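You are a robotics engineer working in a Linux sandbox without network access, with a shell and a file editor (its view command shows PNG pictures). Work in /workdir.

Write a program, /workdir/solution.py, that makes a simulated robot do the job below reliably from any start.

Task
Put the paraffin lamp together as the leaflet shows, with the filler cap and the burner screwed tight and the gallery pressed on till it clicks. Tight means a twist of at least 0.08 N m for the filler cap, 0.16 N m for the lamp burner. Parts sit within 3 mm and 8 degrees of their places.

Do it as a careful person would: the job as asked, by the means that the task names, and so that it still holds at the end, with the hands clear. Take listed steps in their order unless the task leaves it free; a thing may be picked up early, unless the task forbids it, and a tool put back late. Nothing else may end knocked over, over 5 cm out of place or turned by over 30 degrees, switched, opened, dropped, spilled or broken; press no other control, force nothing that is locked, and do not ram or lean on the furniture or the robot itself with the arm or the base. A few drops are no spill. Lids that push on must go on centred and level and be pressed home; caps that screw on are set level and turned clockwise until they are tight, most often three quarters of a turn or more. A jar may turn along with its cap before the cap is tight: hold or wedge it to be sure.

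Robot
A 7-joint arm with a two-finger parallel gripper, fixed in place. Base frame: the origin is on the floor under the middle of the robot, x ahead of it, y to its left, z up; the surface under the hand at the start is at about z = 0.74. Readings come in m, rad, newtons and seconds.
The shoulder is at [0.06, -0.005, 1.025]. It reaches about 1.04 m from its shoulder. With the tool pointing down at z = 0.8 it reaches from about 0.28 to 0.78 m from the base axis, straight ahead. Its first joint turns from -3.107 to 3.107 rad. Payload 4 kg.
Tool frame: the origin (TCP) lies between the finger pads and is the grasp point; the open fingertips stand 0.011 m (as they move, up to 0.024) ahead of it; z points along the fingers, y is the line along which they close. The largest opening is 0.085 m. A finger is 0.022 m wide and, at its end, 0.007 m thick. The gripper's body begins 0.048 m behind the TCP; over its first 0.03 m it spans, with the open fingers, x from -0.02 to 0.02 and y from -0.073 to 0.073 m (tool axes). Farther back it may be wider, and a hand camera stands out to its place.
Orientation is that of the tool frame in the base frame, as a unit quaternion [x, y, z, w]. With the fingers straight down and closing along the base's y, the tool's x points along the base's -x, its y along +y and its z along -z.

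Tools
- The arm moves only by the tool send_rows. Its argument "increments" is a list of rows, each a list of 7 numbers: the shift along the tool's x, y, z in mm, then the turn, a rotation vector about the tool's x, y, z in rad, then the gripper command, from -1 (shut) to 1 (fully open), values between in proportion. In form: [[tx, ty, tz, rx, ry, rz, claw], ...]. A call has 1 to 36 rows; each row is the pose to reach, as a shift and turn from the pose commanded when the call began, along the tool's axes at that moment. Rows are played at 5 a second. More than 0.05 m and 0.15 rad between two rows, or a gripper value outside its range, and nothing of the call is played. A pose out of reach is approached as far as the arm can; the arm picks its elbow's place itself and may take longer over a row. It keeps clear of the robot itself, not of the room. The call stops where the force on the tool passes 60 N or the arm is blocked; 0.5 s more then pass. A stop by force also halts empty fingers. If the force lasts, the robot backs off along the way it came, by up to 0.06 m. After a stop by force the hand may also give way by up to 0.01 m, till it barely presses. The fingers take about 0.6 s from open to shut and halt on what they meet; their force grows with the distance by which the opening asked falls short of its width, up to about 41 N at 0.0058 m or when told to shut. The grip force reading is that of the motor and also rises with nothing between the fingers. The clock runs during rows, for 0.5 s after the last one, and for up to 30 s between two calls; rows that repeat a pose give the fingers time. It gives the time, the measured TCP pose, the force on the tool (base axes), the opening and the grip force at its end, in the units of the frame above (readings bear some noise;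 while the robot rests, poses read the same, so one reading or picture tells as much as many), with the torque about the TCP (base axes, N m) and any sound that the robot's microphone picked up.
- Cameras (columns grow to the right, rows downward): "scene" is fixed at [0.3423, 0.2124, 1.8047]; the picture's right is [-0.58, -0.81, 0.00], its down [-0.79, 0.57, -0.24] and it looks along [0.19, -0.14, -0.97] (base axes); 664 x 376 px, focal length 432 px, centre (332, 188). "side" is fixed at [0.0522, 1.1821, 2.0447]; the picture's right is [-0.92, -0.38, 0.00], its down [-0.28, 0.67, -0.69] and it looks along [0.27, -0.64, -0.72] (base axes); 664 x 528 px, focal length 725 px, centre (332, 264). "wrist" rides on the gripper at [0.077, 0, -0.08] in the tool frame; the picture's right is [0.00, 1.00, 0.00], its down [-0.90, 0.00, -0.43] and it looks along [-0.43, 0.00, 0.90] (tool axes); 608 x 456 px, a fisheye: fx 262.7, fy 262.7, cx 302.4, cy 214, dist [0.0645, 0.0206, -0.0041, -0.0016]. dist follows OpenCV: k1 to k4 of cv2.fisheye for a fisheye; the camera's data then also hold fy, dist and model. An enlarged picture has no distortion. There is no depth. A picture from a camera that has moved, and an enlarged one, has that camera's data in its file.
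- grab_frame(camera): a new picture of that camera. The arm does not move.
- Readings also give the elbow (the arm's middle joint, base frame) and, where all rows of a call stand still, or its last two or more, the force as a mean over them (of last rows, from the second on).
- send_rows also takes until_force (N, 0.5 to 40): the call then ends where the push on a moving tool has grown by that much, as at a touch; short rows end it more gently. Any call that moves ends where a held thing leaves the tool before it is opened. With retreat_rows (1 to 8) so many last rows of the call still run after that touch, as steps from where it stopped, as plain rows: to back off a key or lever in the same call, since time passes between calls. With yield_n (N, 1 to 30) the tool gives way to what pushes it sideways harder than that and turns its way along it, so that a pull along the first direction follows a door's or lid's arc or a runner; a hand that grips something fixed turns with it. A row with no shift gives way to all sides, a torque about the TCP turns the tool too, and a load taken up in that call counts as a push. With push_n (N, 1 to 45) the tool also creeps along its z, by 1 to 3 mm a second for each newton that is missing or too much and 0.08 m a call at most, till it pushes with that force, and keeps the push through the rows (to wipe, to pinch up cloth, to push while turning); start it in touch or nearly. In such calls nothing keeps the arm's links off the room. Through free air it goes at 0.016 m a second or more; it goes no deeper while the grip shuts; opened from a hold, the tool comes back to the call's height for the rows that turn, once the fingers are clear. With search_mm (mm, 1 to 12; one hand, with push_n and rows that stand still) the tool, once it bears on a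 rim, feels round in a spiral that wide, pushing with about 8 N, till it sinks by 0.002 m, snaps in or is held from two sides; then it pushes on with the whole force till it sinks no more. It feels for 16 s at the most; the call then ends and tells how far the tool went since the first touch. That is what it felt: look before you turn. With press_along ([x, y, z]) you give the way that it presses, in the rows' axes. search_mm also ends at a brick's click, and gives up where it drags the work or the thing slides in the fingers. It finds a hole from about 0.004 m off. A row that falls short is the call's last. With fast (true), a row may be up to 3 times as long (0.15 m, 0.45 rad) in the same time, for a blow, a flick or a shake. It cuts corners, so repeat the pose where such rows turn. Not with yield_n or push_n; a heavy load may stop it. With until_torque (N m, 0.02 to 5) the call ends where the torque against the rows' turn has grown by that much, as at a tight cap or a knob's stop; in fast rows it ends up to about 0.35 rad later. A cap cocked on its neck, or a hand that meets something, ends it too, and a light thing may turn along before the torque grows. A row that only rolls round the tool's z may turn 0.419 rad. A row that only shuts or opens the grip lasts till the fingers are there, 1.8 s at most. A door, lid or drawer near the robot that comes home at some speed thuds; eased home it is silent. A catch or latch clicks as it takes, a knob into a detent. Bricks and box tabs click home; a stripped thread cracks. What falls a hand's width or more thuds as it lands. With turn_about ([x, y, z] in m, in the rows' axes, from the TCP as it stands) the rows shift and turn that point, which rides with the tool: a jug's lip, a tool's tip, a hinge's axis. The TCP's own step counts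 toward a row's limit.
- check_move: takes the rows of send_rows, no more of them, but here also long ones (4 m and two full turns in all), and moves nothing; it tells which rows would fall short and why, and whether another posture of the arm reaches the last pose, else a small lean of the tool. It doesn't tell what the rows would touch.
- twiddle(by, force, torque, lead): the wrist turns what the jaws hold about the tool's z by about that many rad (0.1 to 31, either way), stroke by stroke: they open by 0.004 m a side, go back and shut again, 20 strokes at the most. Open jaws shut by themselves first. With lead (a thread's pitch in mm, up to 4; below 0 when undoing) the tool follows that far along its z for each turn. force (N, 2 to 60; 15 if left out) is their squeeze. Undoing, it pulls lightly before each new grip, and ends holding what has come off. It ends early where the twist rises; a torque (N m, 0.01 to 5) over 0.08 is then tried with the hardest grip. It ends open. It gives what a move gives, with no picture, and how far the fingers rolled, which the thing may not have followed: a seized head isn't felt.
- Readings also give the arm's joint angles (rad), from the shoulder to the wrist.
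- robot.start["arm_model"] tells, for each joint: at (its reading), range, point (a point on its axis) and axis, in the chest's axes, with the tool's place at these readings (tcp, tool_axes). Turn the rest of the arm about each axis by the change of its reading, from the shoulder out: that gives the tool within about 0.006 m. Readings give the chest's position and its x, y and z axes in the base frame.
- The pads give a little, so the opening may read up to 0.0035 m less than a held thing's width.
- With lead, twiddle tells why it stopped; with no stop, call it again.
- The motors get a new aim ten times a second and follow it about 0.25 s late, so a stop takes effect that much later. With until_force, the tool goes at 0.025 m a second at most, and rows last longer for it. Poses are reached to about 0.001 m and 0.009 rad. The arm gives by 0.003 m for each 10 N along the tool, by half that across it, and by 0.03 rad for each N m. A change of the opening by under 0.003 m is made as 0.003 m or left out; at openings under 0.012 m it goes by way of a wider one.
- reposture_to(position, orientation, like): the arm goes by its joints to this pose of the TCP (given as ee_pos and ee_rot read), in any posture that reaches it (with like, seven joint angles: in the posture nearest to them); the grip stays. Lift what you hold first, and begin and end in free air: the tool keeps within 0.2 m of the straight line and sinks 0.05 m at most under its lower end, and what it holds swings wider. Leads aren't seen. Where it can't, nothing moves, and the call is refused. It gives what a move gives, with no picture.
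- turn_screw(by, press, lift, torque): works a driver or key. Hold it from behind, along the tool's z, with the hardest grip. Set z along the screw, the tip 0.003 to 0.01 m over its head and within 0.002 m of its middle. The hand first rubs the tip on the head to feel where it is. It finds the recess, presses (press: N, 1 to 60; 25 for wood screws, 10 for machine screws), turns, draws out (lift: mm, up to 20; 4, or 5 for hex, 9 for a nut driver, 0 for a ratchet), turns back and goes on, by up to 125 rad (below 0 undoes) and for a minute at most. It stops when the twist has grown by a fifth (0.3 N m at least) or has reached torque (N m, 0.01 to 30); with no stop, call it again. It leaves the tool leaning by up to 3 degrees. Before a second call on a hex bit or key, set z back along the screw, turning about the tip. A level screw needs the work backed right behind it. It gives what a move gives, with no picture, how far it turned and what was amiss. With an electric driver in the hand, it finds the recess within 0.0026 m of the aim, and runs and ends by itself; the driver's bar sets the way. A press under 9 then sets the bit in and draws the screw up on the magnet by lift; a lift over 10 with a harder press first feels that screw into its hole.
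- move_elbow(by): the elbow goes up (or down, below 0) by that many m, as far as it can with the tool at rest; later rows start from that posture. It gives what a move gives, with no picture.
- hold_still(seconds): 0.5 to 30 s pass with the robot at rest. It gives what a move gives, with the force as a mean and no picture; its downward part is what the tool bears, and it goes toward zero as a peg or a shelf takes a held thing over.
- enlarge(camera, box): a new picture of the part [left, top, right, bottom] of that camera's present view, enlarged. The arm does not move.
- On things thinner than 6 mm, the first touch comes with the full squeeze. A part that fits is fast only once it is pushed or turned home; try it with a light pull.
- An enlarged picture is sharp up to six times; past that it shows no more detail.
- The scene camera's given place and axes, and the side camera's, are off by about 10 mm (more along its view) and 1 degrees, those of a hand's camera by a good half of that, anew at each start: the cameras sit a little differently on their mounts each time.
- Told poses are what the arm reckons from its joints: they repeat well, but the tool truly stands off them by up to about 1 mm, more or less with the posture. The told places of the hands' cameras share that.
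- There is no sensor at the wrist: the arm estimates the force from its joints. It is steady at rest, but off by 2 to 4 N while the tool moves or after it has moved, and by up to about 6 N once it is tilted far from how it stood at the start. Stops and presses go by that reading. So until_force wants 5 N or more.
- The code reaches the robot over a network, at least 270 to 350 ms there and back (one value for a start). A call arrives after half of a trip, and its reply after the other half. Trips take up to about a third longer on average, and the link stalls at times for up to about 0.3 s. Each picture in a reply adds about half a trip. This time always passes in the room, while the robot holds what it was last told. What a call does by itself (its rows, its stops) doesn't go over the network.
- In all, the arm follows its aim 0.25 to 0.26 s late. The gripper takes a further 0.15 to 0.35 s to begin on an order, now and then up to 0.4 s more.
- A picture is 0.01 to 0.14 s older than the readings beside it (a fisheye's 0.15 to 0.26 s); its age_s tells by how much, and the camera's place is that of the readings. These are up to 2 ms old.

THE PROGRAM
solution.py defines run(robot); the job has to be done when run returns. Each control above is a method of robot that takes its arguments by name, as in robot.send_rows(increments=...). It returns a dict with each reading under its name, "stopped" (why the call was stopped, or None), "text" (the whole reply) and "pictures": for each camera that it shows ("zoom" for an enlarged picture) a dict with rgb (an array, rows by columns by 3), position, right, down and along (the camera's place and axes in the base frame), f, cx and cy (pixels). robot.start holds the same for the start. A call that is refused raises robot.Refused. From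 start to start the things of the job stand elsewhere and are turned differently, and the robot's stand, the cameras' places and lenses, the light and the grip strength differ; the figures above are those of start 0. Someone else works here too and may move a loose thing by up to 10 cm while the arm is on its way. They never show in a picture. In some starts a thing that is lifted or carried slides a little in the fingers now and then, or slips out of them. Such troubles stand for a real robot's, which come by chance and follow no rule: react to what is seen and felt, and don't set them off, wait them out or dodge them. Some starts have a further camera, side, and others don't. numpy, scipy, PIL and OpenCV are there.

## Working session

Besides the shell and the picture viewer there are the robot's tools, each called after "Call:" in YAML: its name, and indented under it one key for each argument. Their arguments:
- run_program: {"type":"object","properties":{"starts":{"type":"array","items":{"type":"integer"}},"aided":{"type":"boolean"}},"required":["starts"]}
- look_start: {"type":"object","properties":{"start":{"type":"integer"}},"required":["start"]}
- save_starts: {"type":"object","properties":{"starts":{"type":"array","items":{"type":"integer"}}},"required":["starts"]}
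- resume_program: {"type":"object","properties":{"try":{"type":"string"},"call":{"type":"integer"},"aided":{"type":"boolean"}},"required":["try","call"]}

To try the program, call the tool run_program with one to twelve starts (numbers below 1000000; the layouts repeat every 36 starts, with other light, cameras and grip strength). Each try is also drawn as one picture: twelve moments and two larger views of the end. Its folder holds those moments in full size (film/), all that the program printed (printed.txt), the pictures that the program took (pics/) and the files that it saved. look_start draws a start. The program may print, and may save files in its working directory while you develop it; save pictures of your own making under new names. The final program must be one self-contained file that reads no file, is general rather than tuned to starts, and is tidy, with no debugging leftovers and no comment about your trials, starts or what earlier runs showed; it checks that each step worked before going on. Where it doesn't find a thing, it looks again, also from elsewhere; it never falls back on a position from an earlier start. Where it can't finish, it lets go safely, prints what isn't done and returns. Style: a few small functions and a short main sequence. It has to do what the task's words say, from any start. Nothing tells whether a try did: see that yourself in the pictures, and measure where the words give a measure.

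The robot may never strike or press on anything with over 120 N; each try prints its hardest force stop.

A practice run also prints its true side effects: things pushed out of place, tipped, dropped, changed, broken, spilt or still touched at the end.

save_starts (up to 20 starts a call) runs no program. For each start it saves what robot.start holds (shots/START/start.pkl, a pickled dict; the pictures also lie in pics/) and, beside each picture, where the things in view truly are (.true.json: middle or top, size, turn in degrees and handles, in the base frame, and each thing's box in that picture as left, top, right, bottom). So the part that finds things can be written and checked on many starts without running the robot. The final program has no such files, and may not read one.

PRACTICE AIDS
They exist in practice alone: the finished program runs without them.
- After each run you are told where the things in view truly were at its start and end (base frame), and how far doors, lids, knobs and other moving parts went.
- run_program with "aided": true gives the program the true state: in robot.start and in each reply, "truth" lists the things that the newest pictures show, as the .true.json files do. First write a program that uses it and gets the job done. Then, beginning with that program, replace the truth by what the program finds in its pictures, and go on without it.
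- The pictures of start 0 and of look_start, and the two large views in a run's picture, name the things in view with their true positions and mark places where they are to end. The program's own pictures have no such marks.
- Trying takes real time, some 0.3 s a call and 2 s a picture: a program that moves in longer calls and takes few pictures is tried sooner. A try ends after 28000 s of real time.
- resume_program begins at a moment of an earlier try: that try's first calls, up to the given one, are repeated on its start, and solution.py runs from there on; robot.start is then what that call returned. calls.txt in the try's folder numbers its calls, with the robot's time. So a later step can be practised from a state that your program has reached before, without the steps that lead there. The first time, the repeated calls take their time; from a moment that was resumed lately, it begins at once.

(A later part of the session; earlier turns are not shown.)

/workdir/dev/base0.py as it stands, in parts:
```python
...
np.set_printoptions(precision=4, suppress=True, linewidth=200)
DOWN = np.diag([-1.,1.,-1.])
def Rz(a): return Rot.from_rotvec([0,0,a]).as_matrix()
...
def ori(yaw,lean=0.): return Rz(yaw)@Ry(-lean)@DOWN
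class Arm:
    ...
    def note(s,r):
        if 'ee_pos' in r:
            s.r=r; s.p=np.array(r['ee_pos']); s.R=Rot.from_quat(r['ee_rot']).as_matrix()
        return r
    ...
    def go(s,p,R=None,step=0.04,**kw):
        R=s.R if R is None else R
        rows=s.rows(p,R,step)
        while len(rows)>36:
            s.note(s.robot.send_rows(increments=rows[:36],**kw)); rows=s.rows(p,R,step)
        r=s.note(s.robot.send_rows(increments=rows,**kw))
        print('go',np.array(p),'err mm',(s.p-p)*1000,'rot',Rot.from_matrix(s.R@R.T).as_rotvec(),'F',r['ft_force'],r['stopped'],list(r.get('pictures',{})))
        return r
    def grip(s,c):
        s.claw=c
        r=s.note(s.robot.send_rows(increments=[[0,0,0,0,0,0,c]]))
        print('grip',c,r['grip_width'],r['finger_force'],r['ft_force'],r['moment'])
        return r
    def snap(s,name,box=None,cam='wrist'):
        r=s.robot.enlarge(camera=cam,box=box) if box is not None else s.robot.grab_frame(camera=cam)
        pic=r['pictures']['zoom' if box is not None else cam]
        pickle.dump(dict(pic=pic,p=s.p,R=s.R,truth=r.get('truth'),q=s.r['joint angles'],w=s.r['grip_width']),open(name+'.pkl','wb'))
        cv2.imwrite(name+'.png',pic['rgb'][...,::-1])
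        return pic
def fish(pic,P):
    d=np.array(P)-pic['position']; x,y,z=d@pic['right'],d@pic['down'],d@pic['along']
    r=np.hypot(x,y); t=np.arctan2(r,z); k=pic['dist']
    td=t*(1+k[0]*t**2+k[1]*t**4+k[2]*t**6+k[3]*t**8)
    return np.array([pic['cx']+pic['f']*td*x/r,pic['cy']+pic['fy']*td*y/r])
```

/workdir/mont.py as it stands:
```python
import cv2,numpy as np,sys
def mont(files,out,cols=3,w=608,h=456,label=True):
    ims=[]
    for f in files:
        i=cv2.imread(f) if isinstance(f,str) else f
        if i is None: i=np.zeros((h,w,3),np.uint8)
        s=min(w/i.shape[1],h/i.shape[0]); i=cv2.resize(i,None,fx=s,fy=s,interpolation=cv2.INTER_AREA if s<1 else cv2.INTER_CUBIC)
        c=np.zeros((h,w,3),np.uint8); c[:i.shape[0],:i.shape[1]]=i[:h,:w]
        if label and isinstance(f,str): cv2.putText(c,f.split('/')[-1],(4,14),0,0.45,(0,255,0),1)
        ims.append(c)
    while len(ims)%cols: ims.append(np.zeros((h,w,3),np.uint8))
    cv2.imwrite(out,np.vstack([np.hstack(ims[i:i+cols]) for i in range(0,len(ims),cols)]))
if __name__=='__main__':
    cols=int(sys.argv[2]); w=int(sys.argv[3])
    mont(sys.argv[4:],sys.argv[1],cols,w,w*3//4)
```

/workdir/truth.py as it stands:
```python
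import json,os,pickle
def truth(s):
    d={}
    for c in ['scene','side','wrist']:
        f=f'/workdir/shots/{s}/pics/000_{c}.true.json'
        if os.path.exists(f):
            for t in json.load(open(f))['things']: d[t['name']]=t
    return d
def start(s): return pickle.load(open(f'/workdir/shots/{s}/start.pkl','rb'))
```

View /workdir/v/m.png

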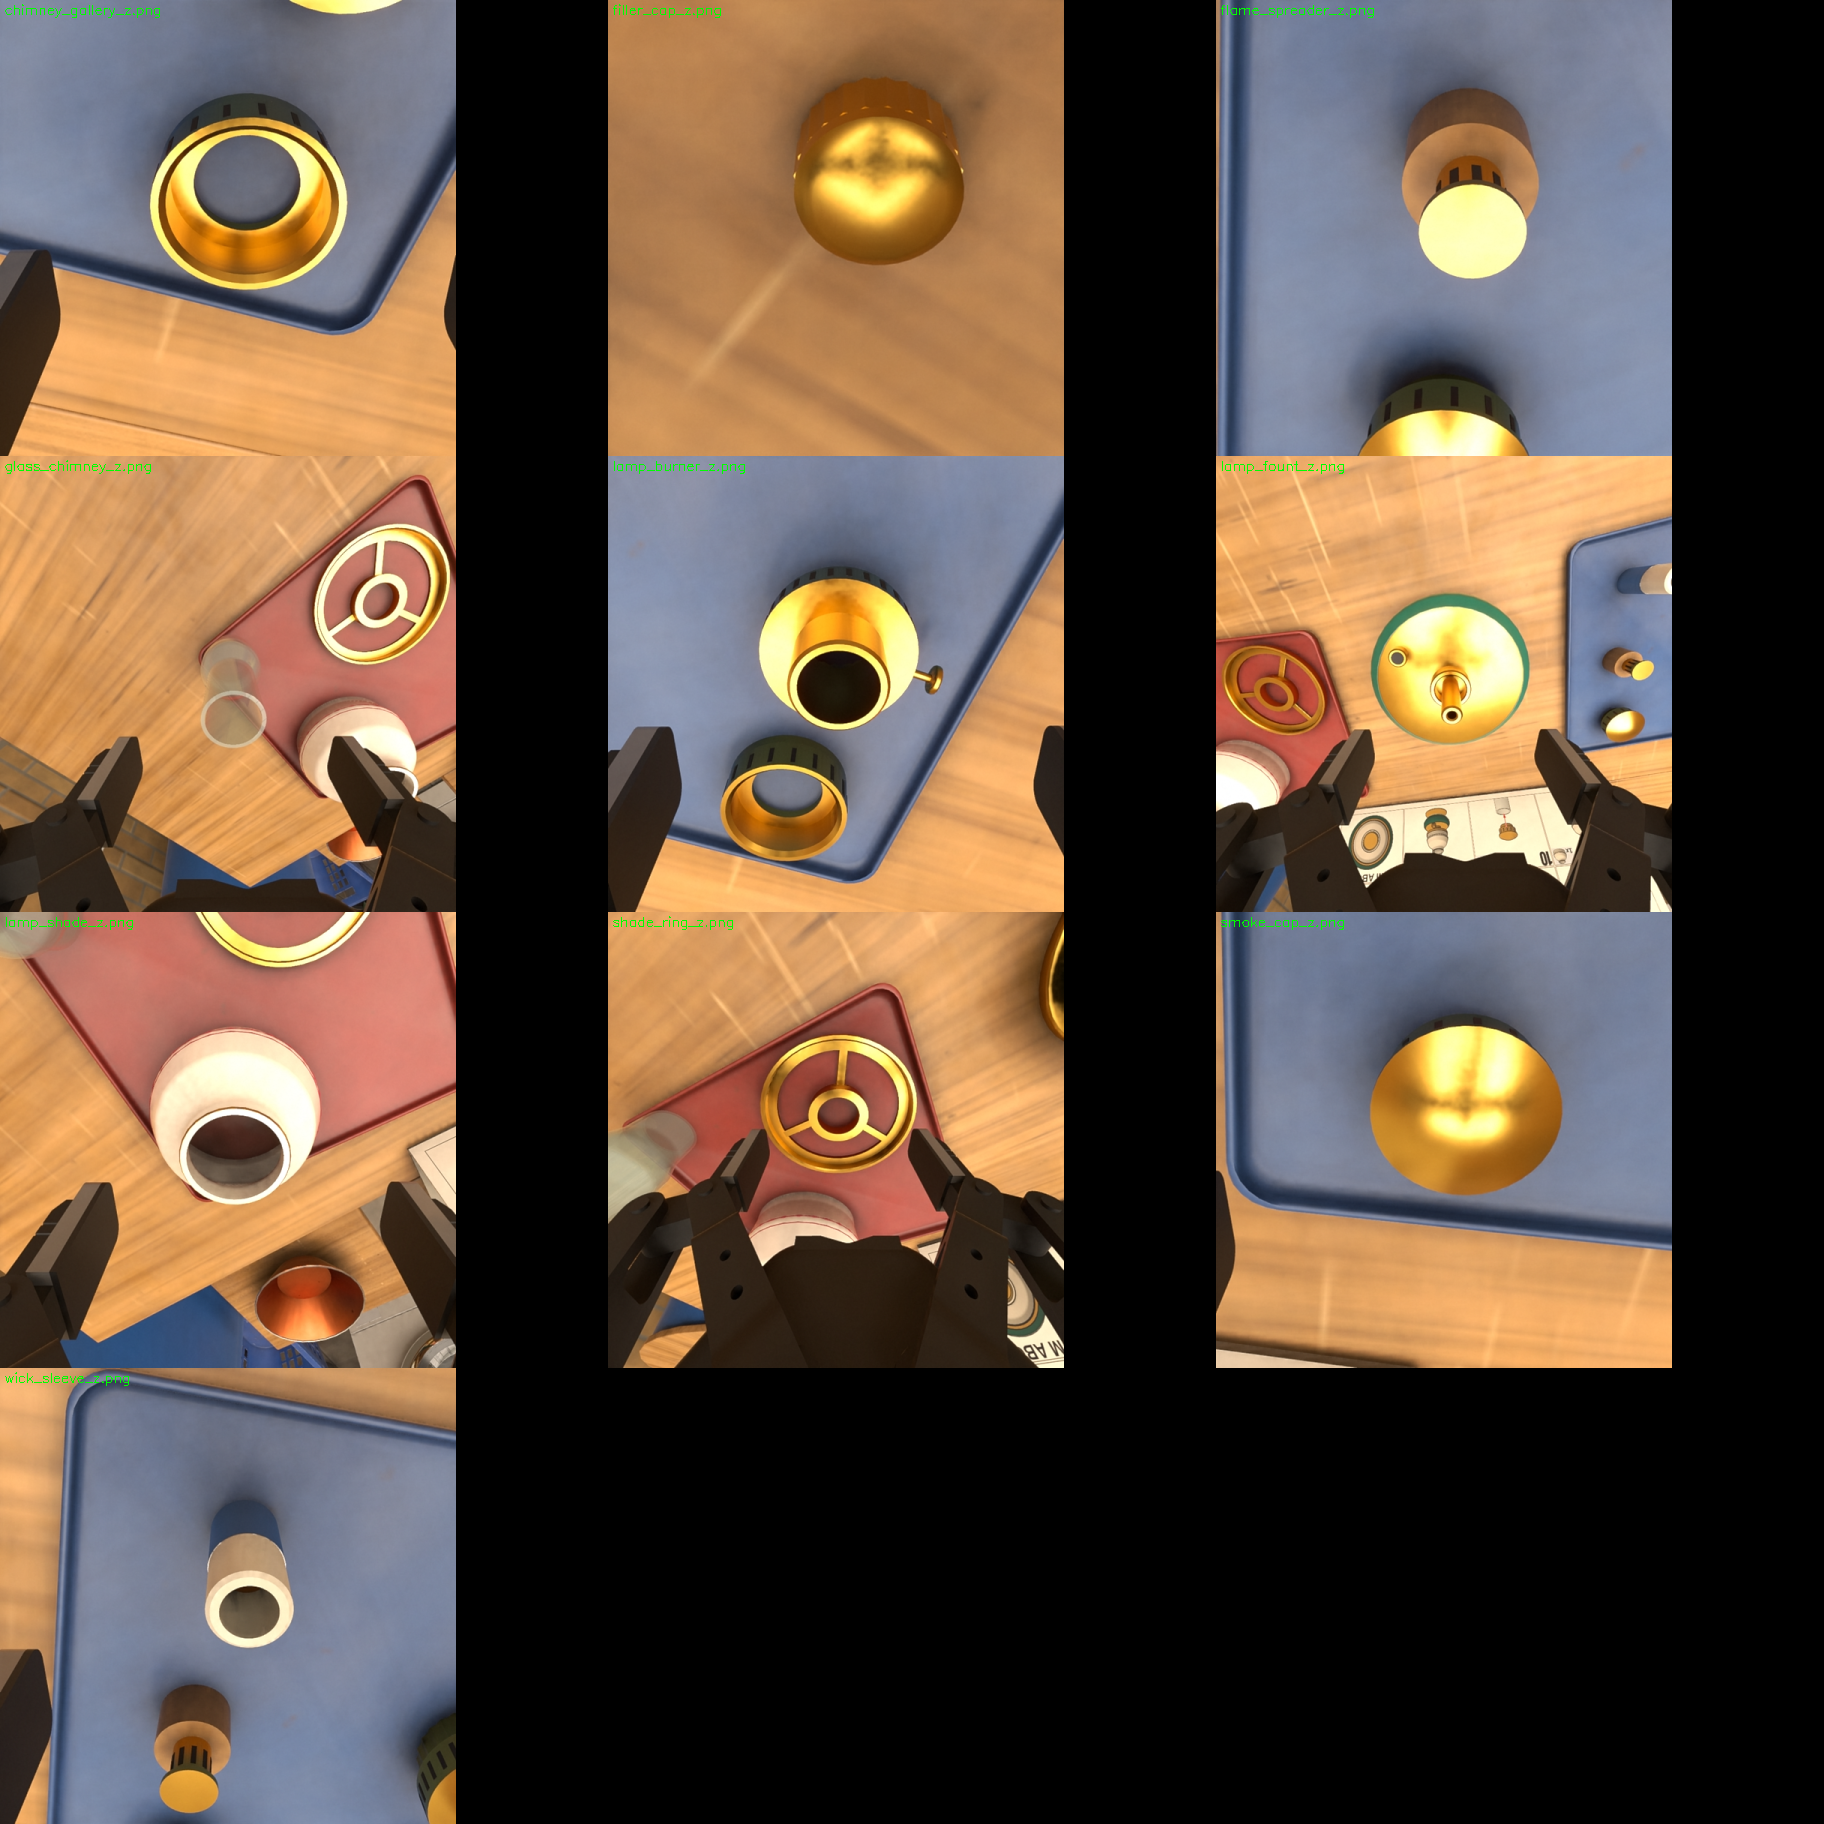

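```bash
cd /workdir && cat > dev/kin.py <<'E'
import numpy as np
from scipy.spatial.transform import Rotation as Rot
class Kin:
    def __init__(s,start):
        m=start['arm_model']; c=np.array(start['chest position'])
        s.at=np.array(m['at']); s.pt=np.array(m['point'])+c; s.ax=np.array(m['axis']); s.ax/=np.linalg.norm(s.ax,axis=1)[:,None]
        s.tcp=np.array(m['tcp'])+c; s.R=np.array(m['tool_axes']).T; s.range=np.array(m['range'])
    def fk(s,q):
        R=np.eye(3); t=np.zeros(3); P=[];A=[]
        for i in range(7):
            p=R@s.pt[i]+t; a=R@s.ax[i]; P.append(p);A.append(a)
            Q=Rot.from_rotvec(a*(q[i]-s.at[i])).as_matrix()
            R=Q@R; t=Q@(t-p)+p
        return R@s.tcp+t,R@s.R,np.array(P),np.array(A)
E
python3 -c "
import sys; sys.path.insert(0,'dev')
from kin import *; from truth import *
np.set_printoptions(precision=4,suppress=True,linewidth=200)
for s in range(0,36):
    st=start(s); K=Kin(st); p,R,P,A=K.fk(np.zeros(7))
    if s<2: print(p,P,A)
    print(s,st['joint angles'],st['elbow'])
"; python3 - <<'E'
import sys; sys.path.insert(0,'/workdir')
import cv2,numpy as np
from truth import *
ims=[start(s)['pictures']['side']['rgb'][...,::-1] for s in (3,6,12,15)]
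from mont import mont
mont(ims,'/workdir/v/m.png',2,664,528)
E
```

```text
[0.0601 0.0014 2.0694] [[ 0.0601  0.      0.8964]
 [ 0.0601 -0.0054  1.0248]
 [ 0.0601 -0.0118  1.2352]
 [ 0.06   -0.0053  1.4456]
 [ 0.06    0.0009  1.654 ]
 [ 0.06    0.0012  1.7599]
 [ 0.0601  0.0014  1.9274]] [[ 0.      0.      1.    ]
 [-0.0001  1.      0.    ]
 [ 0.      0.0001 -1.    ]
 [-0.      1.     -0.    ]
 [-0.      0.     -1.    ]
 [-0.      1.      0.    ]
 [-0.0001  0.     -1.    ]]
0 [-0.051, 0.393, 0.73, 1.388, -0.26, 1.457, -2.372] [0.224, -0.0149, 1.412]
[0.0602 0.0012 2.0694] [[ 0.06   -0.0001  0.8964]
 [ 0.06   -0.0055  1.0248]
 [ 0.06   -0.0118  1.2351]
 [ 0.0601 -0.0055  1.4456]
 [ 0.0601  0.0009  1.654 ]
 [ 0.0601  0.001   1.7599]
 [ 0.0602  0.0012  1.9274]] [[ 0.      0.      1.    ]
 [-0.      1.      0.    ]
 [-0.0001  0.     -1.    ]
 [ 0.0001  1.     -0.    ]
 [-0.0001 -0.0001 -1.    ]
 [ 0.      1.     -0.    ]
 [-0.0002 -0.0001 -1.    ]]
1 [-0.175, 0.239, -0.771, 1.71, 0.173, 1.262, 2.506] [0.1519, -0.0241, 1.435]
2 [-0.97, 0.382, 0.037, 1.401, -0.014, 1.36, -2.135] [0.144, -0.1329, 1.415]
3 [0.82, 0.237, 0.002, 1.401, 0.0, 1.503, 2.323] [0.1321, 0.0688, 1.434]
4 [0.37, 0.466, -0.307, 1.272, 0.136, 1.422, 2.475] [0.2371, 0.062, 1.4013]
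5 [-0.082, 0.508, -0.716, 1.148, 0.325, 1.593, 2.583] [0.2601, -0.0232, 1.3951]
6 [-0.511, 0.438, 0.424, 1.208, -0.175, 1.529, -2.238] [0.215, -0.0939, 1.4051]
7 [-0.387, 0.237, 0.415, 1.339, -0.094, 1.585, -2.349] [0.1508, -0.0439, 1.4332]
8 [-0.099, 0.482, -0.766, 1.407, 0.333, 1.386, 2.47] [0.2493, -0.0259, 1.3998]
9 [-0.646, 0.417, -1.107, 1.555, 0.379, 1.403, 2.651] [0.1872, -0.107, 1.412]
10 [-0.55, 0.305, 0.218, 1.555, -0.066, 1.286, -2.367] [0.1659, -0.071, 1.4261]
11 [0.543, 0.202, -0.211, 1.44, 0.042, 1.503, 2.389] [0.1341, 0.038, 1.437]
12 [-0.913, 0.346, 0.017, 1.525, -0.007, 1.269, -2.211] [0.1431, -0.1161, 1.421]
13 [-0.759, 0.358, 0.073, 1.47, -0.026, 1.316, -2.306] [0.163, -0.106, 1.419]
14 [-0.75, 0.588, -1.52, 1.396, 0.595, 1.686, 2.457] [0.219, -0.1643, 1.378]
15 [0.712, 0.33, 0.002, 1.272, 0.0, 1.541, 2.429] [0.1671, 0.0849, 1.4228]
16 [0.887, 0.298, 0.021, 1.391, -0.005, 1.452, 2.274] [0.1419, 0.0931, 1.427]
17 [-0.396, 0.471, 0.424, 1.321, -0.19, 1.388, -2.328] [0.236, -0.0799, 1.3979]
18 [0.284, 0.489, 0.738, 1.361, -0.326, 1.414, -2.697] [0.255, 0.05, 1.394]
19 [-0.791, 0.271, 0.016, 1.564, -0.003, 1.307, -2.334] [0.135, -0.0838, 1.43]
20 [-0.539, 0.459, 0.36, 1.197, -0.155, 1.511, -2.269] [0.2188, -0.1021, 1.4009]
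21 [0.806, 0.257, -0.073, 1.421, 0.019, 1.464, 2.262] [0.1378, 0.073, 1.4318]
22 [0.023, 0.279, -0.579, 1.503, 0.154, 1.405, 2.529] [0.173, -0.004, 1.4299]
23 [0.012, 0.271, -0.552, 1.487, 0.143, 1.422, 2.573] [0.1689, -0.0051, 1.4311]
24 [0.04, 0.206, 0.335, 1.381, -0.068, 1.566, -2.854] [0.1489, -0.0021, 1.4359]
25 [0.707, 0.274, -0.082, 1.546, 0.023, 1.319, 2.347] [0.15, 0.0701, 1.4299]
26 [0.656, 0.274, -0.141, 1.567, 0.042, 1.306, 2.34] [0.1529, 0.0651, 1.43]
27 [2.213, -0.792, 1.34, 1.545, 0.784, 1.752, 2.354] [0.2448, -0.2301, 1.325]
28 [0.035, 0.113, 0.489, 1.517, -0.052, 1.525, -2.688] [0.1109, -0.0039, 1.4429]
29 [0.614, 0.237, -0.08, 1.33, 0.019, 1.578, 2.45] [0.144, 0.053, 1.4341]
30 [-0.799, 0.26, 0.03, 1.628, -0.009, 1.253, -2.313] [0.1319, -0.082, 1.4308]
31 [-0.461, 0.363, 0.293, 1.491, -0.106, 1.304, -2.379] [0.193, -0.072, 1.4181]
32 [-0.546, 0.45, 0.298, 1.168, -0.127, 1.539, -2.32] [0.2149, -0.1008, 1.403]
33 [-0.525, 0.211, 0.234, 1.457, -0.047, 1.48, -2.382] [0.134, -0.0501, 1.436]
34 [0.073, 0.22, 0.525, 1.412, -0.11, 1.536, -2.698] [0.155, 0.0011, 1.4349]
35 [0.459, 0.452, -0.218, 1.201, 0.098, 1.501, 2.48] [0.226, 0.0761, 1.404]
```

View /workdir/v/m.png

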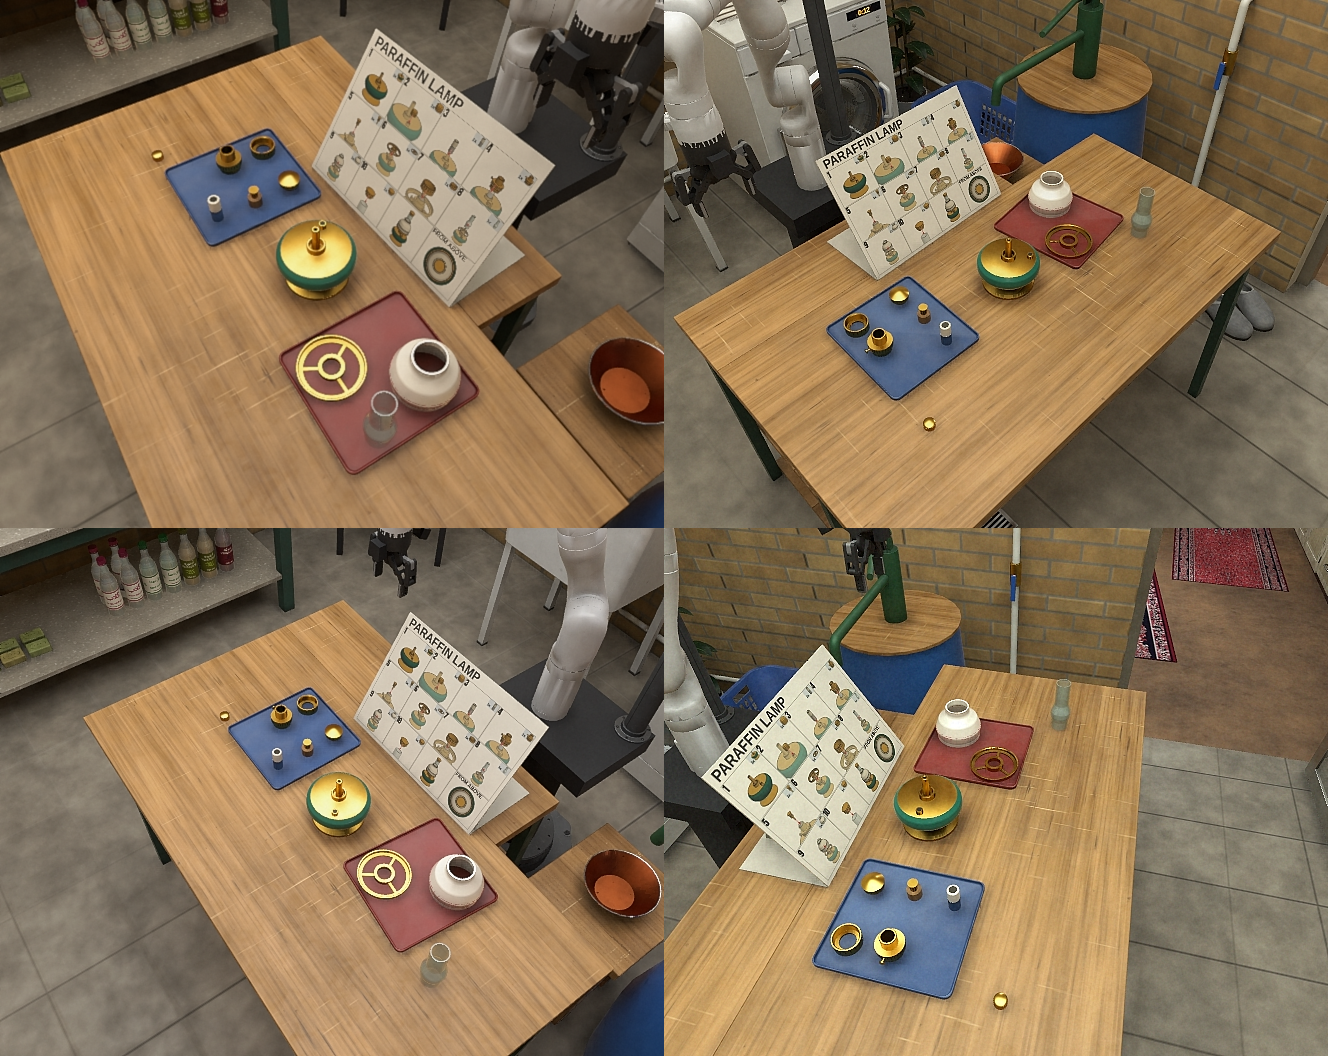

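```bash
cd /workdir && python3 - <<'E'
s=open('dev/base0.py').read()
s=s.replace("DOWN = np.diag([-1.,1.,-1.])","DOWN = np.diag([1.,-1.,-1.])")
s+='''
def pin(pic,P):
    d=np.array(P)-pic['position']; x,y,z=d@pic['right'],d@pic['down'],d@pic['along']
    return np.array([pic['cx']+pic['f']*x/z,pic['cy']+pic['f']*y/z])
def tip(w): return 0.011+np.sqrt(0.0568**2-(0.03706-(0.085-w)/2)**2)-0.04303
def claw(w): return float(np.clip(w/0.085*2-1,-1,1))
def flip(A):
    q7=A.r['joint angles'][6]; n=int(np.ceil(abs(q7)/0.4))
    r=A.note(A.robot.send_rows(increments=[[0,0,0,0,0,q7*k/n,1] for k in range(1,n+1)]))
    print('flip',q7,r['joint angles'])
def fine(A,p,R,n=3,tol=0.0004):
    for i in range(n):
        A.go(p,R)
        if np.linalg.norm(A.p-p)<tol: break
def wz(A,name,c,size):
    pic=A.snap(name+'_w'); u=fish(pic,c); h=size/2/np.linalg.norm(c-pic['position'])*262+12
    return A.snap(name+'_z',[float(u[0]-h),float(u[1]-h),float(u[0]+h),float(u[1]+h)])
'''
open('dev/base0.py','w').write(s)
E
cat > dev/e2.py <<'E'
def run(robot):
    A=Arm(robot)
    tr=robot.start['truth']; T={t['name']:t for t in (tr['things'] if isinstance(tr,dict) else tr)}
    sc=robot.start['pictures']['scene']
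    flip(A)
    c=np.array(T['green lamp fount']['centre']); yaw=np.arctan2(c[1],c[0]-.06)
    A.go([c[0],c[1],0.96],ori(yaw))
    k=0
    for dy,lean,h in [(0,0,.91),(1.4,0,.91),(2.7,0,.91),(1.4,-.5,.90),(1.4,-.95,.87),(0,0,.96),(-1.4,0,.91),(-2.7,0,.91),(-1.4,-.5,.9),(-1.4,.45,.92),(0,.45,.92),(0,0,.96)]:
        R=ori(yaw+dy,lean); p=np.array([c[0],c[1],0.84])-R[:,2]*(h-.84)
        if lean<-.9: p=np.array([c[0],c[1],0.85])-R[:,2]*0.09; p[2]=0.86
        A.go([*p[:2],max(p[2],0.92)],R); A.go(p,R); print(A.r['joint angles'])
        wz(A,f'f{k}',c+[0,0,0.02],0.15); wz(A,f'ft{k}',c+[0,0,0.04],0.05); k+=1
        A.go([*p[:2],max(p[2],0.92)],R)
    for n,w,d in [('filler cap',.024,.011),('lamp burner',.032,.014),('chimney gallery',.052,.012),('smoke cap',.044,.008),('flame spreader',.02,.008),('wick sleeve',.023,.016),('shade ring',.04,.008),('glass chimney',.036,.02),('white lamp shade',.06,.01)]:
        t=T[n]; c=np.array(t['centre']); top=t['foot_top_z'][1]
        yaw=np.arctan2(c[1],c[0]-.06); R=ori(yaw,0.3 if 'white' in n else 0)
        if n=='shade ring': R=ori(np.radians(t['yaw']+90))
        p=np.array([c[0],c[1],top-d])-R[:,2]*tip(w)
        key=n.split()[-2]+'_'+n.split()[-1]
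        A.claw=claw(w+.02)
        A.go([*A.p[:2],max(A.p[2],0.96)]); A.go([*p[:2],0.96],R); A.go(p+[0,0,0.05],R); wz(A,key+'_a',c,max(t['size']))
        fine(A,p+[0,0,0.025],R); A.go(p,R,until_force=10)
        A.grip(-1); wz(A,key+'_g',c,max(t['size']))
        loc=A.R.T@(c-A.p); p=A.p.copy(); R=A.R.copy()
        A.go([*p[:2],0.98],R); wz(A,key+'_h',A.p+A.R@loc,max(t['size']))
        A.go([.5,-.05,1.1],ori(0,0.5))
        for j,lean in enumerate([1.95,2.9]):
            A.go([.52,-.05,1.33],ori(0,lean)); print(A.r['joint angles'])
            C=A.p+A.R@loc; u=pin(sc,C); h=max(32,max(t['size'])*.6/np.linalg.norm(C-sc['position'])*sc['f']+10)
            A.snap(f'{key}_s{j}',[float(u[0]-h),float(u[1]-h),float(u[0]+h),float(u[1]+h)],'scene')
        A.go([.5,-.05,1.1],ori(0,0.5))
        A.go([*p[:2],0.98],R); fine(A,p+[0,0,0.03],R); A.go(p,R,until_force=6); A.grip(claw(w+.02)); A.go([*p[:2],0.96],R)
E
cat dev/base0.py dev/e2.py > solution.py
```

```text
(no output)
```

Call:
run_program:
  starts: [2]
  aided: true

```text
start 2: the program crashed; ended at 148 s after 119 calls; force stops 0; side effects: none; picture: runs/005_start2/film.png
truly, at the start (base frame, m): green lamp fount middle [0.56, -0.11, 0.804], turned -90.0 degrees; wick sleeve middle [0.52, 0.08, 0.771], turned -90.0 degrees; flame spreader middle [0.6, 0.075, 0.765], turned -90.0 degrees; shade ring middle [0.552, -0.318, 0.749], turned -97.0 degrees; glass chimney middle [0.493, -0.447, 0.809], turned -137.0 degrees; white lamp shade middle [0.656, -0.425, 0.787], turned -97.0 degrees; smoke cap middle [0.68, 0.08, 0.759], turned -90.0 degrees; filler cap middle [0.433, 0.271, 0.747], turned 113.0 degrees; lamp burner middle [0.6, 0.195, 0.769], turned -90.0 degrees; chimney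 gallery middle [0.68, 0.195, 0.754], turned 0.0 degrees; red lamp tray middle [0.604, -0.373, 0.745], turned -97.0 degrees
truly, at the end (base frame, m): green lamp fount middle [0.56, -0.11, 0.804], turned -90.0 degrees; wick sleeve middle [0.52, 0.08, 0.771], turned -90.0 degrees; flame spreader middle [0.6, 0.075, 0.765], turned -90.0 degrees; shade ring middle [0.552, -0.318, 0.749], turned -97.0 degrees; glass chimney middle [0.493, -0.447, 0.809], turned -137.0 degrees; white lamp shade middle [0.656, -0.425, 0.787], turned -97.0 degrees; smoke cap middle [0.68, 0.08, 0.759], turned -90.0 degrees; filler cap middle [0.491, 0.314, 0.747], turned 116.0 degrees; lamp burner middle [0.6, 0.195, 0.769], turned -90.0 degrees; chimney gallery middle [0.68, 0.195, 0.754], turned 0.0 degrees
.05  1.33] err mm [-0.3 -0.2 -0.4] rot [-0.0025  0.0071 -0.0037] F [-0.1, 1.4, 5.1] None []
[-0.799, 1.14, -1.07, 2.042, 1.112, -2.051, 0.939]
go [ 0.5  -0.05  1.1 ] err mm [ 15.8  -0.1 172.4] rot [-0.0006 -1.8011  0.0022] F [-2.1, 0.6, 4.7] None []
go [0.4325 0.271  0.98  ] err mm [  84.3 -319.9  291.7] rot [ 0.7154 -2.2079 -0.3095] F [-1.3, 1.1, 5.3] None []
go [0.4325 0.271  0.7983] err mm [  85.1 -319.9  472.4] rot [ 0.7154 -2.2079 -0.3095] F [-1.8, 1.0, 5.3] None []
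go [0.4325 0.271  0.7983] err mm [  85.7 -319.2  471.4] rot [ 0.7176 -2.198  -0.307 ] F [-1.9, 0.9, 3.9] None []
go [0.4325 0.271  0.7983] err mm [  86.6 -318.5  470.4] rot [ 0.7176 -2.198  -0.307 ] F [-1.3, 1.3, 5.6] None []
go [0.4325 0.271  0.7683] err mm [  86.9 -317.7  499. ] rot [ 0.7135 -2.1936 -0.3009] F [-1.0, 1.1, 5.5] None []
grip 0.0352941176470587 0.0447 0.0 [-2.2, 1.0, 5.3] [0.06, 0.71, -0.41]
go [0.4325 0.271  0.96  ] err mm [  87.4 -317.2  307.9] rot [ 0.7135 -2.1936 -0.3009] F [-1.3, 1.0, 5.2] None []
go [ 0.5199 -0.0462  1.2679] err mm [ 0.2 -0.5 -0.3] rot [0.0044 0.009  0.0001] F [-1.1, 0.8, 4.9] None []
go [0.6   0.195 0.96 ] err mm [ -78.2 -241.6  306.4] rot [ 0.3999 -2.2413 -0.1525] F [-2.1, 0.5, 5.4] None []
go [0.6    0.195  0.8538] err mm [ -76.4    -240.4     410.8203] rot [ 0.3979 -2.2296 -0.1494] F [-2.3, 0.1, 5.9] None []
Traceback (most recent call last):
  File "solution.py", line 81, in run
    A.go([*A.p[:2],max(A.p[2],0.96)]); A.go([*p[:2],0.96],R); A.go(p+[0,0,0.05],R); wz(A,key+'_a',c,max(t['size']))
                                                                                    ~~^^^^^^^^^^^^^^^^^^^^^^^^^^^^^
  File "solution.py", line 59, in wz
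    return A.snap(name+'_z',[float(u[0]-h),float(u[1]-h),float(u[0]+h),float(u[1]+h)])
           ~~~~~~^^^^^^^^^^^^^^^^^^^^^^^^^^^^^^^^^^^^^^^^^^^^^^^^^^^^^^^^^^^^^^^^^^^^^
  File "solution.py", line 33, in snap
    r=s.robot.enlarge(camera=cam,box=box) if box is not None else s.robot.grab_frame(camera=cam)
      ~~~~~~~~~~~~~~~^^^^^^^^^^^^^^^^^^^^
Refused: 589.8438984343924 is not a number from 0 to 456
```

```bash
cd /workdir; cut -c1-130 runs/005_start2/printed.txt | awk 'NR<8 || (NR>48 && NR<70)'; python3 mont.py v/m.png 4 500 runs/005_start2/f{0,3,4,8}_z.png runs/005_start2/ft{0,3,4,8}_z.png runs/005_start2/filler_cap_{a_w,a_z,g_w,s0}.png
```

```text
flip -2.135 [-1.587, 0.576, -1.037, 1.375, 0.492, 1.464, -0.435]
go [ 0.56 -0.11  0.96] err mm [ 0.4 -1.4  0.6] rot [-0.0018  0.0022  0.0021] F [0.4, 0.2, 1.2] None []
go [ 0.56 -0.11  0.92] err mm [ 0.3  1.3 -0.4] rot [ 0.0013 -0.0062  0.0021] F [-0.5, 0.1, 2.1] None []
go [ 0.56 -0.11  0.91] err mm [-0.7  0.  -0.8] rot [ 0.0002  0.002  -0.0059] F [-0.8, 1.5, 0.7] None []
[-0.75, 0.833, -1.019, 1.456, 0.723, 1.26, -0.565]
go [ 0.56 -0.11  0.92] err mm [0.5 0.4 1. ] rot [0.0002 0.002  0.0041] F [0.7, 0.4, -0.5] None []
go [ 0.56 -0.11  0.92] err mm [ 0.  -0.5 -0.2] rot [ 0.0006 -0.0044 -0.0041] F [0.7, 1.4, 0.9] None []
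[-0.447, 0.585, -0.386, 1.381, 0.222, 1.222, -0.168]
go [ 0.56 -0.11  0.96] err mm [ 0.1 -0.2 -0.3] rot [-0.0024 -0.0038 -0.0019] F [0.0, -1.1, 0.7] None []
go [ 0.5601 -0.1102  0.96  ] err mm [ 0.1 -0.1 -0.1] rot [0. 0. 0.] F [-0.1, -1.1, 0.7] None []
go [0.433 0.271 0.96 ] err mm [ 0.3  0.5 -0.5] rot [-0.0038  0.0051  0.    ] F [0.4, -0.4, 0.3] None []
go [0.433  0.271  0.8184] err mm [0.3    0.3    0.0101] rot [-0.0019 -0.0006  0.    ] F [0.2, 0.4, 1.9] None []
go [0.433  0.271  0.7934] err mm [-0.4    -0.1     0.2101] rot [ 0.0006 -0.0019  0.    ] F [-0.4, 2.3, 2.8] None []
go [0.433  0.271  0.7934] err mm [0.3    0.6    0.3101] rot [ 0.005  -0.0026 -0.0019] F [-0.6, 1.1, 1.8] None []
go [0.433  0.271  0.7934] err mm [ 0.6    -0.6     0.3101] rot [-0.0025  0.0013 -0.0019] F [-1.1, 0.9, 1.0] None []
go [0.433  0.271  0.7684] err mm [-0.6     0.     -0.4899] rot [-0.0025  0.0013  0.    ] F [0.2, 1.0, 1.9] None []
grip -1 0.0 18.1 [0.2, 1.0, 1.9] [-0.11, -0.06, -0.04]
go [0.4325 0.271  0.98  ] err mm [ 0.  -0.5  0.3] rot [ 0.0006 -0.0019 -0.0019] F [0.7, 0.3, 0.9] None []
go [ 0.5  -0.05  1.1 ] err mm [ 2.7 -0.5 -1.4] rot [0.0014 0.0047 0.0024] F [-0.3, 0.8, 1.5] None []
go [ 0.52 -0.05  1.33] err mm [-0.5  0.3  0. ] rot [ 0.0039 -0.0034  0.0022] F [-1.6, 1.4, 2.5] None []
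[1.236, -0.424, 1.162, 2.499, 0.054, -1.147, 0.374]
go [ 0.52 -0.05  1.33] err mm [-0.3 -0.2 -0.4] rot [-0.0025  0.0071 -0.0037] F [-0.1, 1.4, 5.1] None []
[-0.799, 1.14, -1.07, 2.042, 1.112, -2.051, 0.939]
go [ 0.5  -0.05  1.1 ] err mm [ 15.8  -0.1 172.4] rot [-0.0006 -1.8011  0.0022] F [-2.1, 0.6, 4.7] None []
go [0.4325 0.271  0.98  ] err mm [  84.3 -319.9  291.7] rot [ 0.7154 -2.2079 -0.3095] F [-1.3, 1.1, 5.3] None []
go [0.4325 0.271  0.7983] err mm [  85.1 -319.9  472.4] rot [ 0.7154 -2.2079 -0.3095] F [-1.8, 1.0, 5.3] None []
go [0.4325 0.271  0.7983] err mm [  85.7 -319.2  471.4] rot [ 0.7176 -2.198  -0.307 ] F [-1.9, 0.9, 3.9] None []
go [0.4325 0.271  0.7983] err mm [  86.6 -318.5  470.4] rot [ 0.7176 -2.198  -0.307 ] F [-1.3, 1.3, 5.6] None []
```

View /workdir/v/m.png

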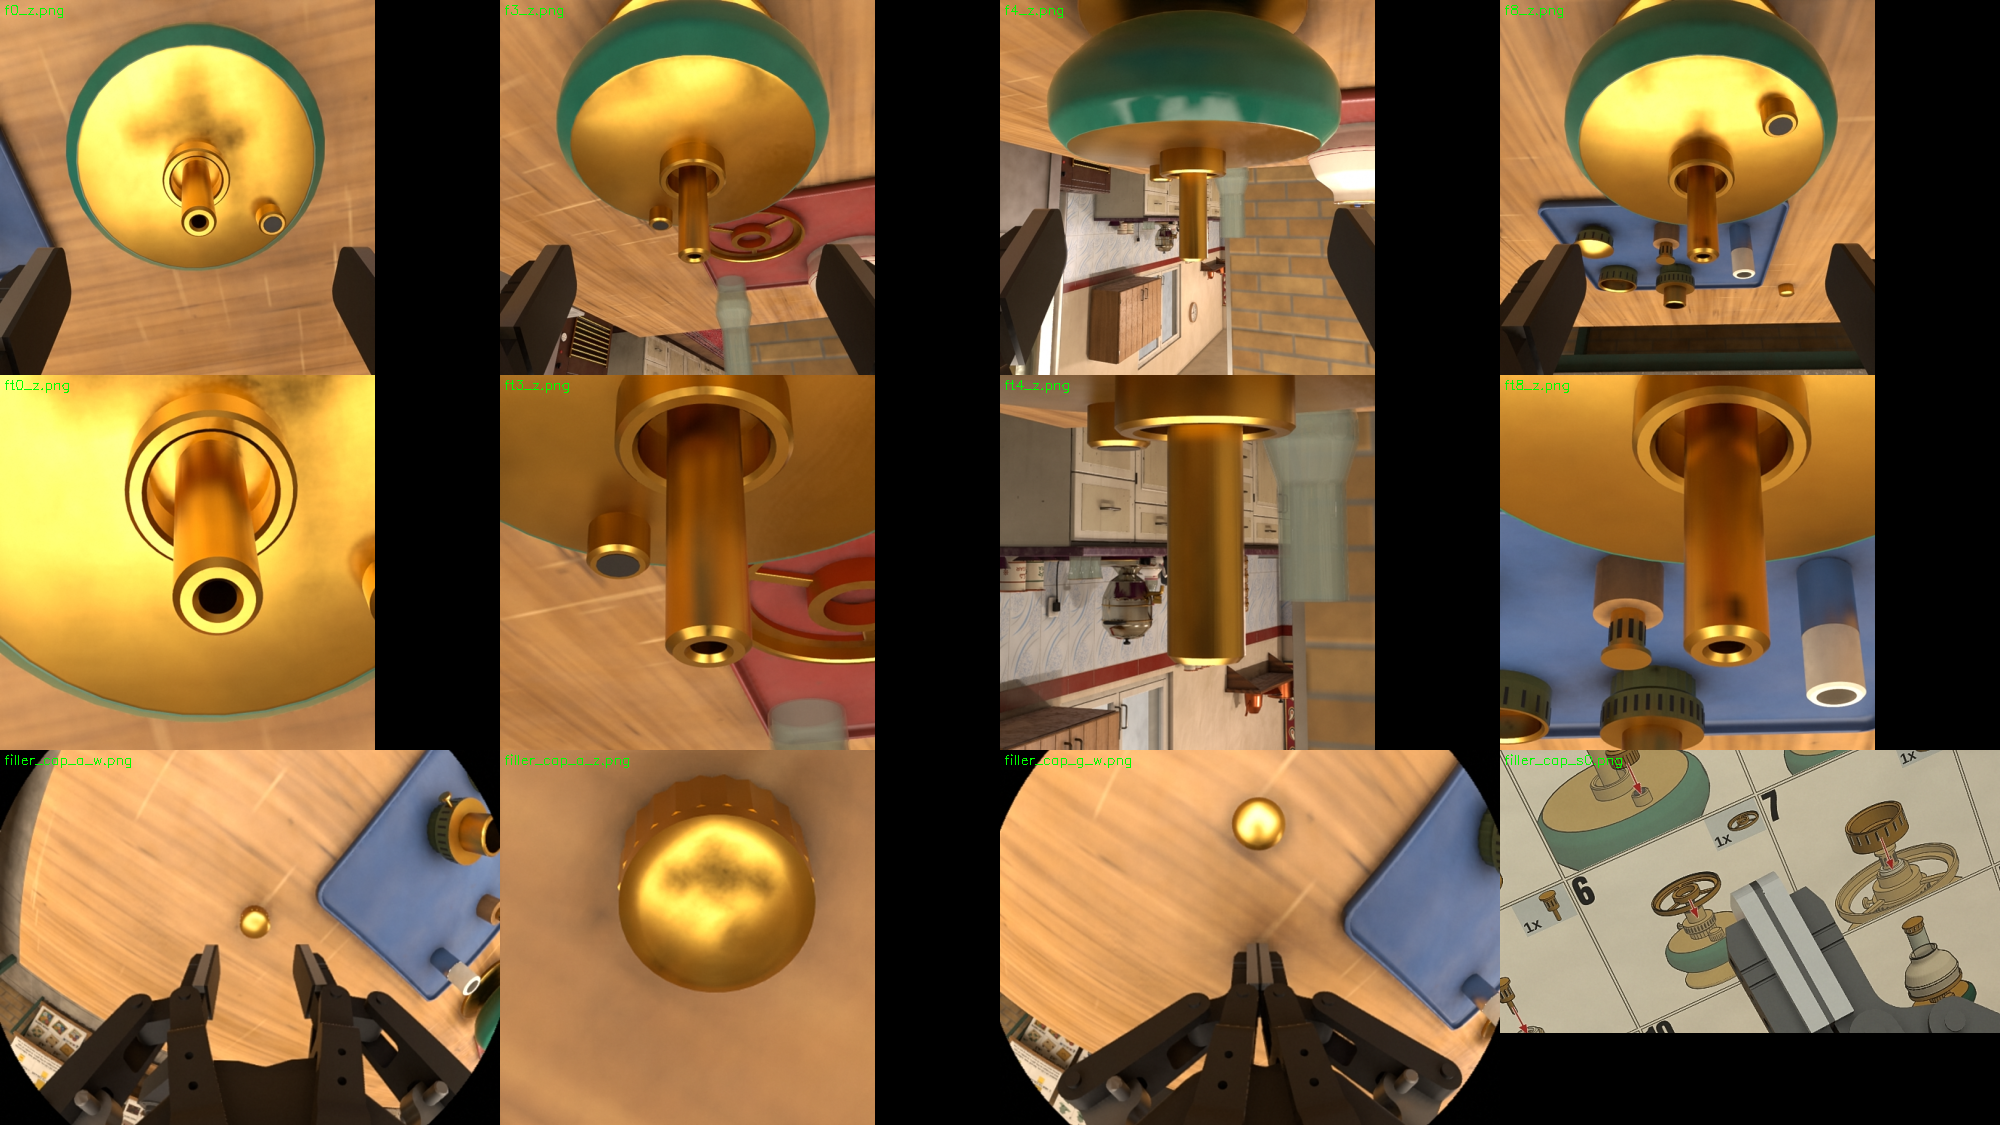

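```bash
cd /workdir && cat > dev/e2.py <<'E'
def things(r):
    tr=r['truth']; return {t['name']:t for t in (tr['things'] if isinstance(tr,dict) else tr)}
def run(robot):
    A=Arm(robot)
    T=things(robot.start)
    sc=robot.start['pictures']['scene']
    flip(A)
    for n,w,d in [('filler cap',.024,.011),('lamp burner',.032,.014),('chimney gallery',.052,.012),('smoke cap',.044,.008),('flame spreader',.02,.008),('wick sleeve',.023,.016),('shade ring',.04,.008),('glass chimney',.036,.02),('white lamp shade',.06,.01)]:
      key=n.split()[-2]+'_'+n.split()[-1]
      for attempt in range(3):
        t=T[n]; c=np.array(t['centre']); top=t['foot_top_z'][1]
        yaw=np.arctan2(c[1],c[0]-.06); R=ori(yaw,0.3 if 'white' in n else 0)
        if n=='shade ring': R=ori(np.radians(t['yaw']+90))
        p=np.array([c[0],c[1],top-d])-R[:,2]*tip(w)
        A.claw=claw(w+.02)
        A.go([*A.p[:2],max(A.p[2],0.96)]); A.go([*p[:2],0.96],R); A.go(p+[0,0,0.05],R); wz(A,key+'_a',c,max(t['size']))
        A.go(p+[0,0,0.025],R); A.go(p,R,until_force=10)
        T.update(things(robot.grab_frame(camera='wrist')))
        if np.linalg.norm(T[n]['centre']-c)<.002: break
      A.grip(-1); wz(A,key+'_g',c,max(t['size']))
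      loc=A.R.T@(c-A.p); p=A.p.copy(); R=A.R.copy()
      A.go([*p[:2],0.98],R); wz(A,key+'_h',A.p+A.R@loc,max(t['size']))
      A.go([.55,-.05,1.1],ori(0,0.5))
      for j,lean in enumerate([1.9,2.45]):
            A.go([.6,-.05,1.4],ori(0,lean)); print(A.r['joint angles'])
            C=A.p+A.R@loc; u=pin(sc,C); h=max(32,max(t['size'])*.6/np.linalg.norm(C-sc['position'])*sc['f']+10)
            A.snap(f'{key}_s{j}',[float(u[0]-h),float(max(0,u[1]-h)),float(u[0]+h),float(min(376,u[1]+h))],'scene')
      A.go([.6,-.05,1.35],ori(0,1.5))
      A.go([.55,-.05,1.1],ori(0,0.5))
      A.go([*p[:2],0.98],R); A.go(p+[0,0,0.03],R); A.go(p,R,until_force=6); A.grip(claw(w+.02)); A.go([*p[:2],0.96],R)
E
python3 - <<'E'
import sys; sys.path.insert(0,'/workdir'); sys.path.insert(0,'/workdir/dev')
from truth import *; from base0 import *
sc=start(2)['pictures']['scene']
for P in ([.6,-.05,1.4],[.55,-.05,1.35],[.55,-.05,1.3],[.58,-.02,1.25]): print(pin(sc,P))
E
sed -i 's/A.go(\[.6,-.05,1.4\],ori(0,lean))/A.go([.53,-.05,1.31],ori(0,lean))/; s/A.go(\[.6,-.05,1.35\],ori(0,1.5))/A.go([.58,-.05,1.3],ori(0,1.5))/' dev/e2.py
sed -i 's/return A.snap(name+._z.,\[float(u\[0\]-h),float(u\[1\]-h),float(u\[0\]+h),float(u\[1\]+h)\])/return A.snap(name+"_z",[float(max(0,u[0]-h)),float(max(0,u[1]-h)),float(min(608,u[0]+h)),float(min(456,u[1]+h))])/' dev/base0.py
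cat dev/base0.py dev/e2.py > solution.py
```

```text
[199.4844 -13.5252]
[233.9915  54.3335]
[242.7335  79.6978]
[217.5755  93.9118]
```

Call:
run_program:
  starts: [2]
  aided: true

```text
start 2: the program crashed; ended at 281 s after 174 calls; force stops 0; side effects: none; picture: runs/006_start2/film.png
truly, at the start (base frame, m): green lamp fount middle [0.56, -0.11, 0.804], turned -90.0 degrees; wick sleeve middle [0.52, 0.08, 0.771], turned -90.0 degrees; flame spreader middle [0.6, 0.075, 0.765], turned -90.0 degrees; shade ring middle [0.552, -0.318, 0.749], turned -97.0 degrees; glass chimney middle [0.493, -0.447, 0.809], turned -137.0 degrees; white lamp shade middle [0.656, -0.425, 0.787], turned -97.0 degrees; smoke cap middle [0.68, 0.08, 0.759], turned -90.0 degrees; filler cap middle [0.433, 0.271, 0.747], turned 113.0 degrees; lamp burner middle [0.6, 0.195, 0.769], turned -90.0 degrees; chimney gallery middle [0.68, 0.195, 0.754], turned 0.0 degrees; red lamp tray middle [0.604, -0.373, 0.745], turned -97.0 degrees
truly, at the end (base frame, m): green lamp fount middle [0.56, -0.11, 0.804], turned -90.0 degrees; wick sleeve middle [0.519, 0.08, 0.771], turned -102.0 degrees; flame spreader middle [0.6, 0.076, 0.765], turned -91.0 degrees; shade ring middle [0.552, -0.318, 0.749], turned -97.0 degrees; glass chimney middle [0.493, -0.447, 0.809], turned -137.0 degrees; white lamp shade middle [0.656, -0.425, 0.787], turned -97.0 degrees; smoke cap middle [0.679, 0.081, 0.759], turned -92.0 degrees; filler cap middle [0.434, 0.271, 0.747], turned 113.0 degrees; lamp burner middle [0.595, 0.199, 0.769], turned -86.0 degrees; chimney gallery middle [0.677, 0.195, 0.754], turned 2.0 degrees
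] rot [0.     0.0071 0.    ] F [-0.7, 0.6, 2.2] None []
go [0.5197 0.0798 0.98  ] err mm [ 0.5 -0.1 -1. ] rot [ 0.0004 -0.004   0.002 ] F [-0.6, 1.5, 1.2] None []
go [0.5197 0.0798 0.8375] err mm [ 0.8 -0.7  0.2] rot [-0.0038 -0.0023  0.002 ] F [0.1, 1.1, 0.4] None []
go [0.5197 0.0798 0.8075] err mm [-0.7  0.4  0.2] rot [-0.0038 -0.0023 -0.006 ] F [1.4, 0.7, 2.2] None []
grip 0.011764705882352677 0.0432 0.0 [1.4, 0.8, 1.8] [-0.22, 0.25, -0.13]
go [0.5197 0.0798 0.96  ] err mm [-0.8  0.5 -0.1] rot [-0.004  -0.0003  0.002 ] F [0.4, 0.8, 0.2] None []
go [0.5189 0.0803 0.96  ] err mm [ 0.1  0.1 -0.5] rot [ 0.002   0.0002 -0.    ] F [0.4, 0.7, 0.1] None []
go [ 0.552 -0.318  0.96 ] err mm [-5.3 70.7  0.7] rot [-0.0022 -0.0039  0.0581] F [-0.8, 0.8, 1.0] None []
go [ 0.552  -0.318   0.8199] err mm [ -4.4     68.     131.2278] rot [-0.0086 -0.0095  0.0581] F [0.5, 1.1, 0.5] None []
go [ 0.552  -0.318   0.7949] err mm [ -4.4     64.3    145.2278] rot [-0.0106 -0.0094  0.0581] F [1.2, 0.5, 0.3] None []
go [ 0.552  -0.318   0.7699] err mm [ -4.2     63.8    166.9278] rot [-0.0163 -0.005   0.0581] F [0.4, -0.4, 2.0] None []
grip -1 0.0 19.5 [0.4, -0.3, 2.0] [-0.18, -0.05, -0.15]
go [ 0.5478 -0.2542  0.98  ] err mm [  1.2   2.4 -21. ] rot [-0.0062 -0.0058  0.004 ] F [0.0, 0.7, 0.5] None []
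go [ 0.55 -0.05  1.1 ] err mm [-0.6  0.2  0.2] rot [-0.0053  0.0008 -0.0034] F [-0.1, -0.4, 1.8] None []
go [ 0.53 -0.05  1.31] err mm [ 0.1 -2.   0.2] rot [ 0.0033 -0.0018 -0.0023] F [-1.8, 2.0, 3.8] None []
[-2.213, -0.759, -1.096, 2.447, 0.543, -1.674, -1.223]
Traceback (most recent call last):
  File "solution.py", line 86, in run
    A.snap(f'{key}_s{j}',[float(u[0]-h),float(max(0,u[1]-h)),float(u[0]+h),float(min(376,u[1]+h))],'scene')
    ~~~~~~^^^^^^^^^^^^^^^^^^^^^^^^^^^^^^^^^^^^^^^^^^^^^^^^^^^^^^^^^^^^^^^^^^^^^^^^^^^^^^^^^^^^^^^^^^^^^^^^^
  File "solution.py", line 33, in snap
    r=s.robot.enlarge(camera=cam,box=box) if box is not None else s.robot.grab_frame(camera=cam)
      ~~~~~~~~~~~~~~~^^^^^^^^^^^^^^^^^^^^
Refused: -28.831306139947216 is not a number from 0 to 376
```

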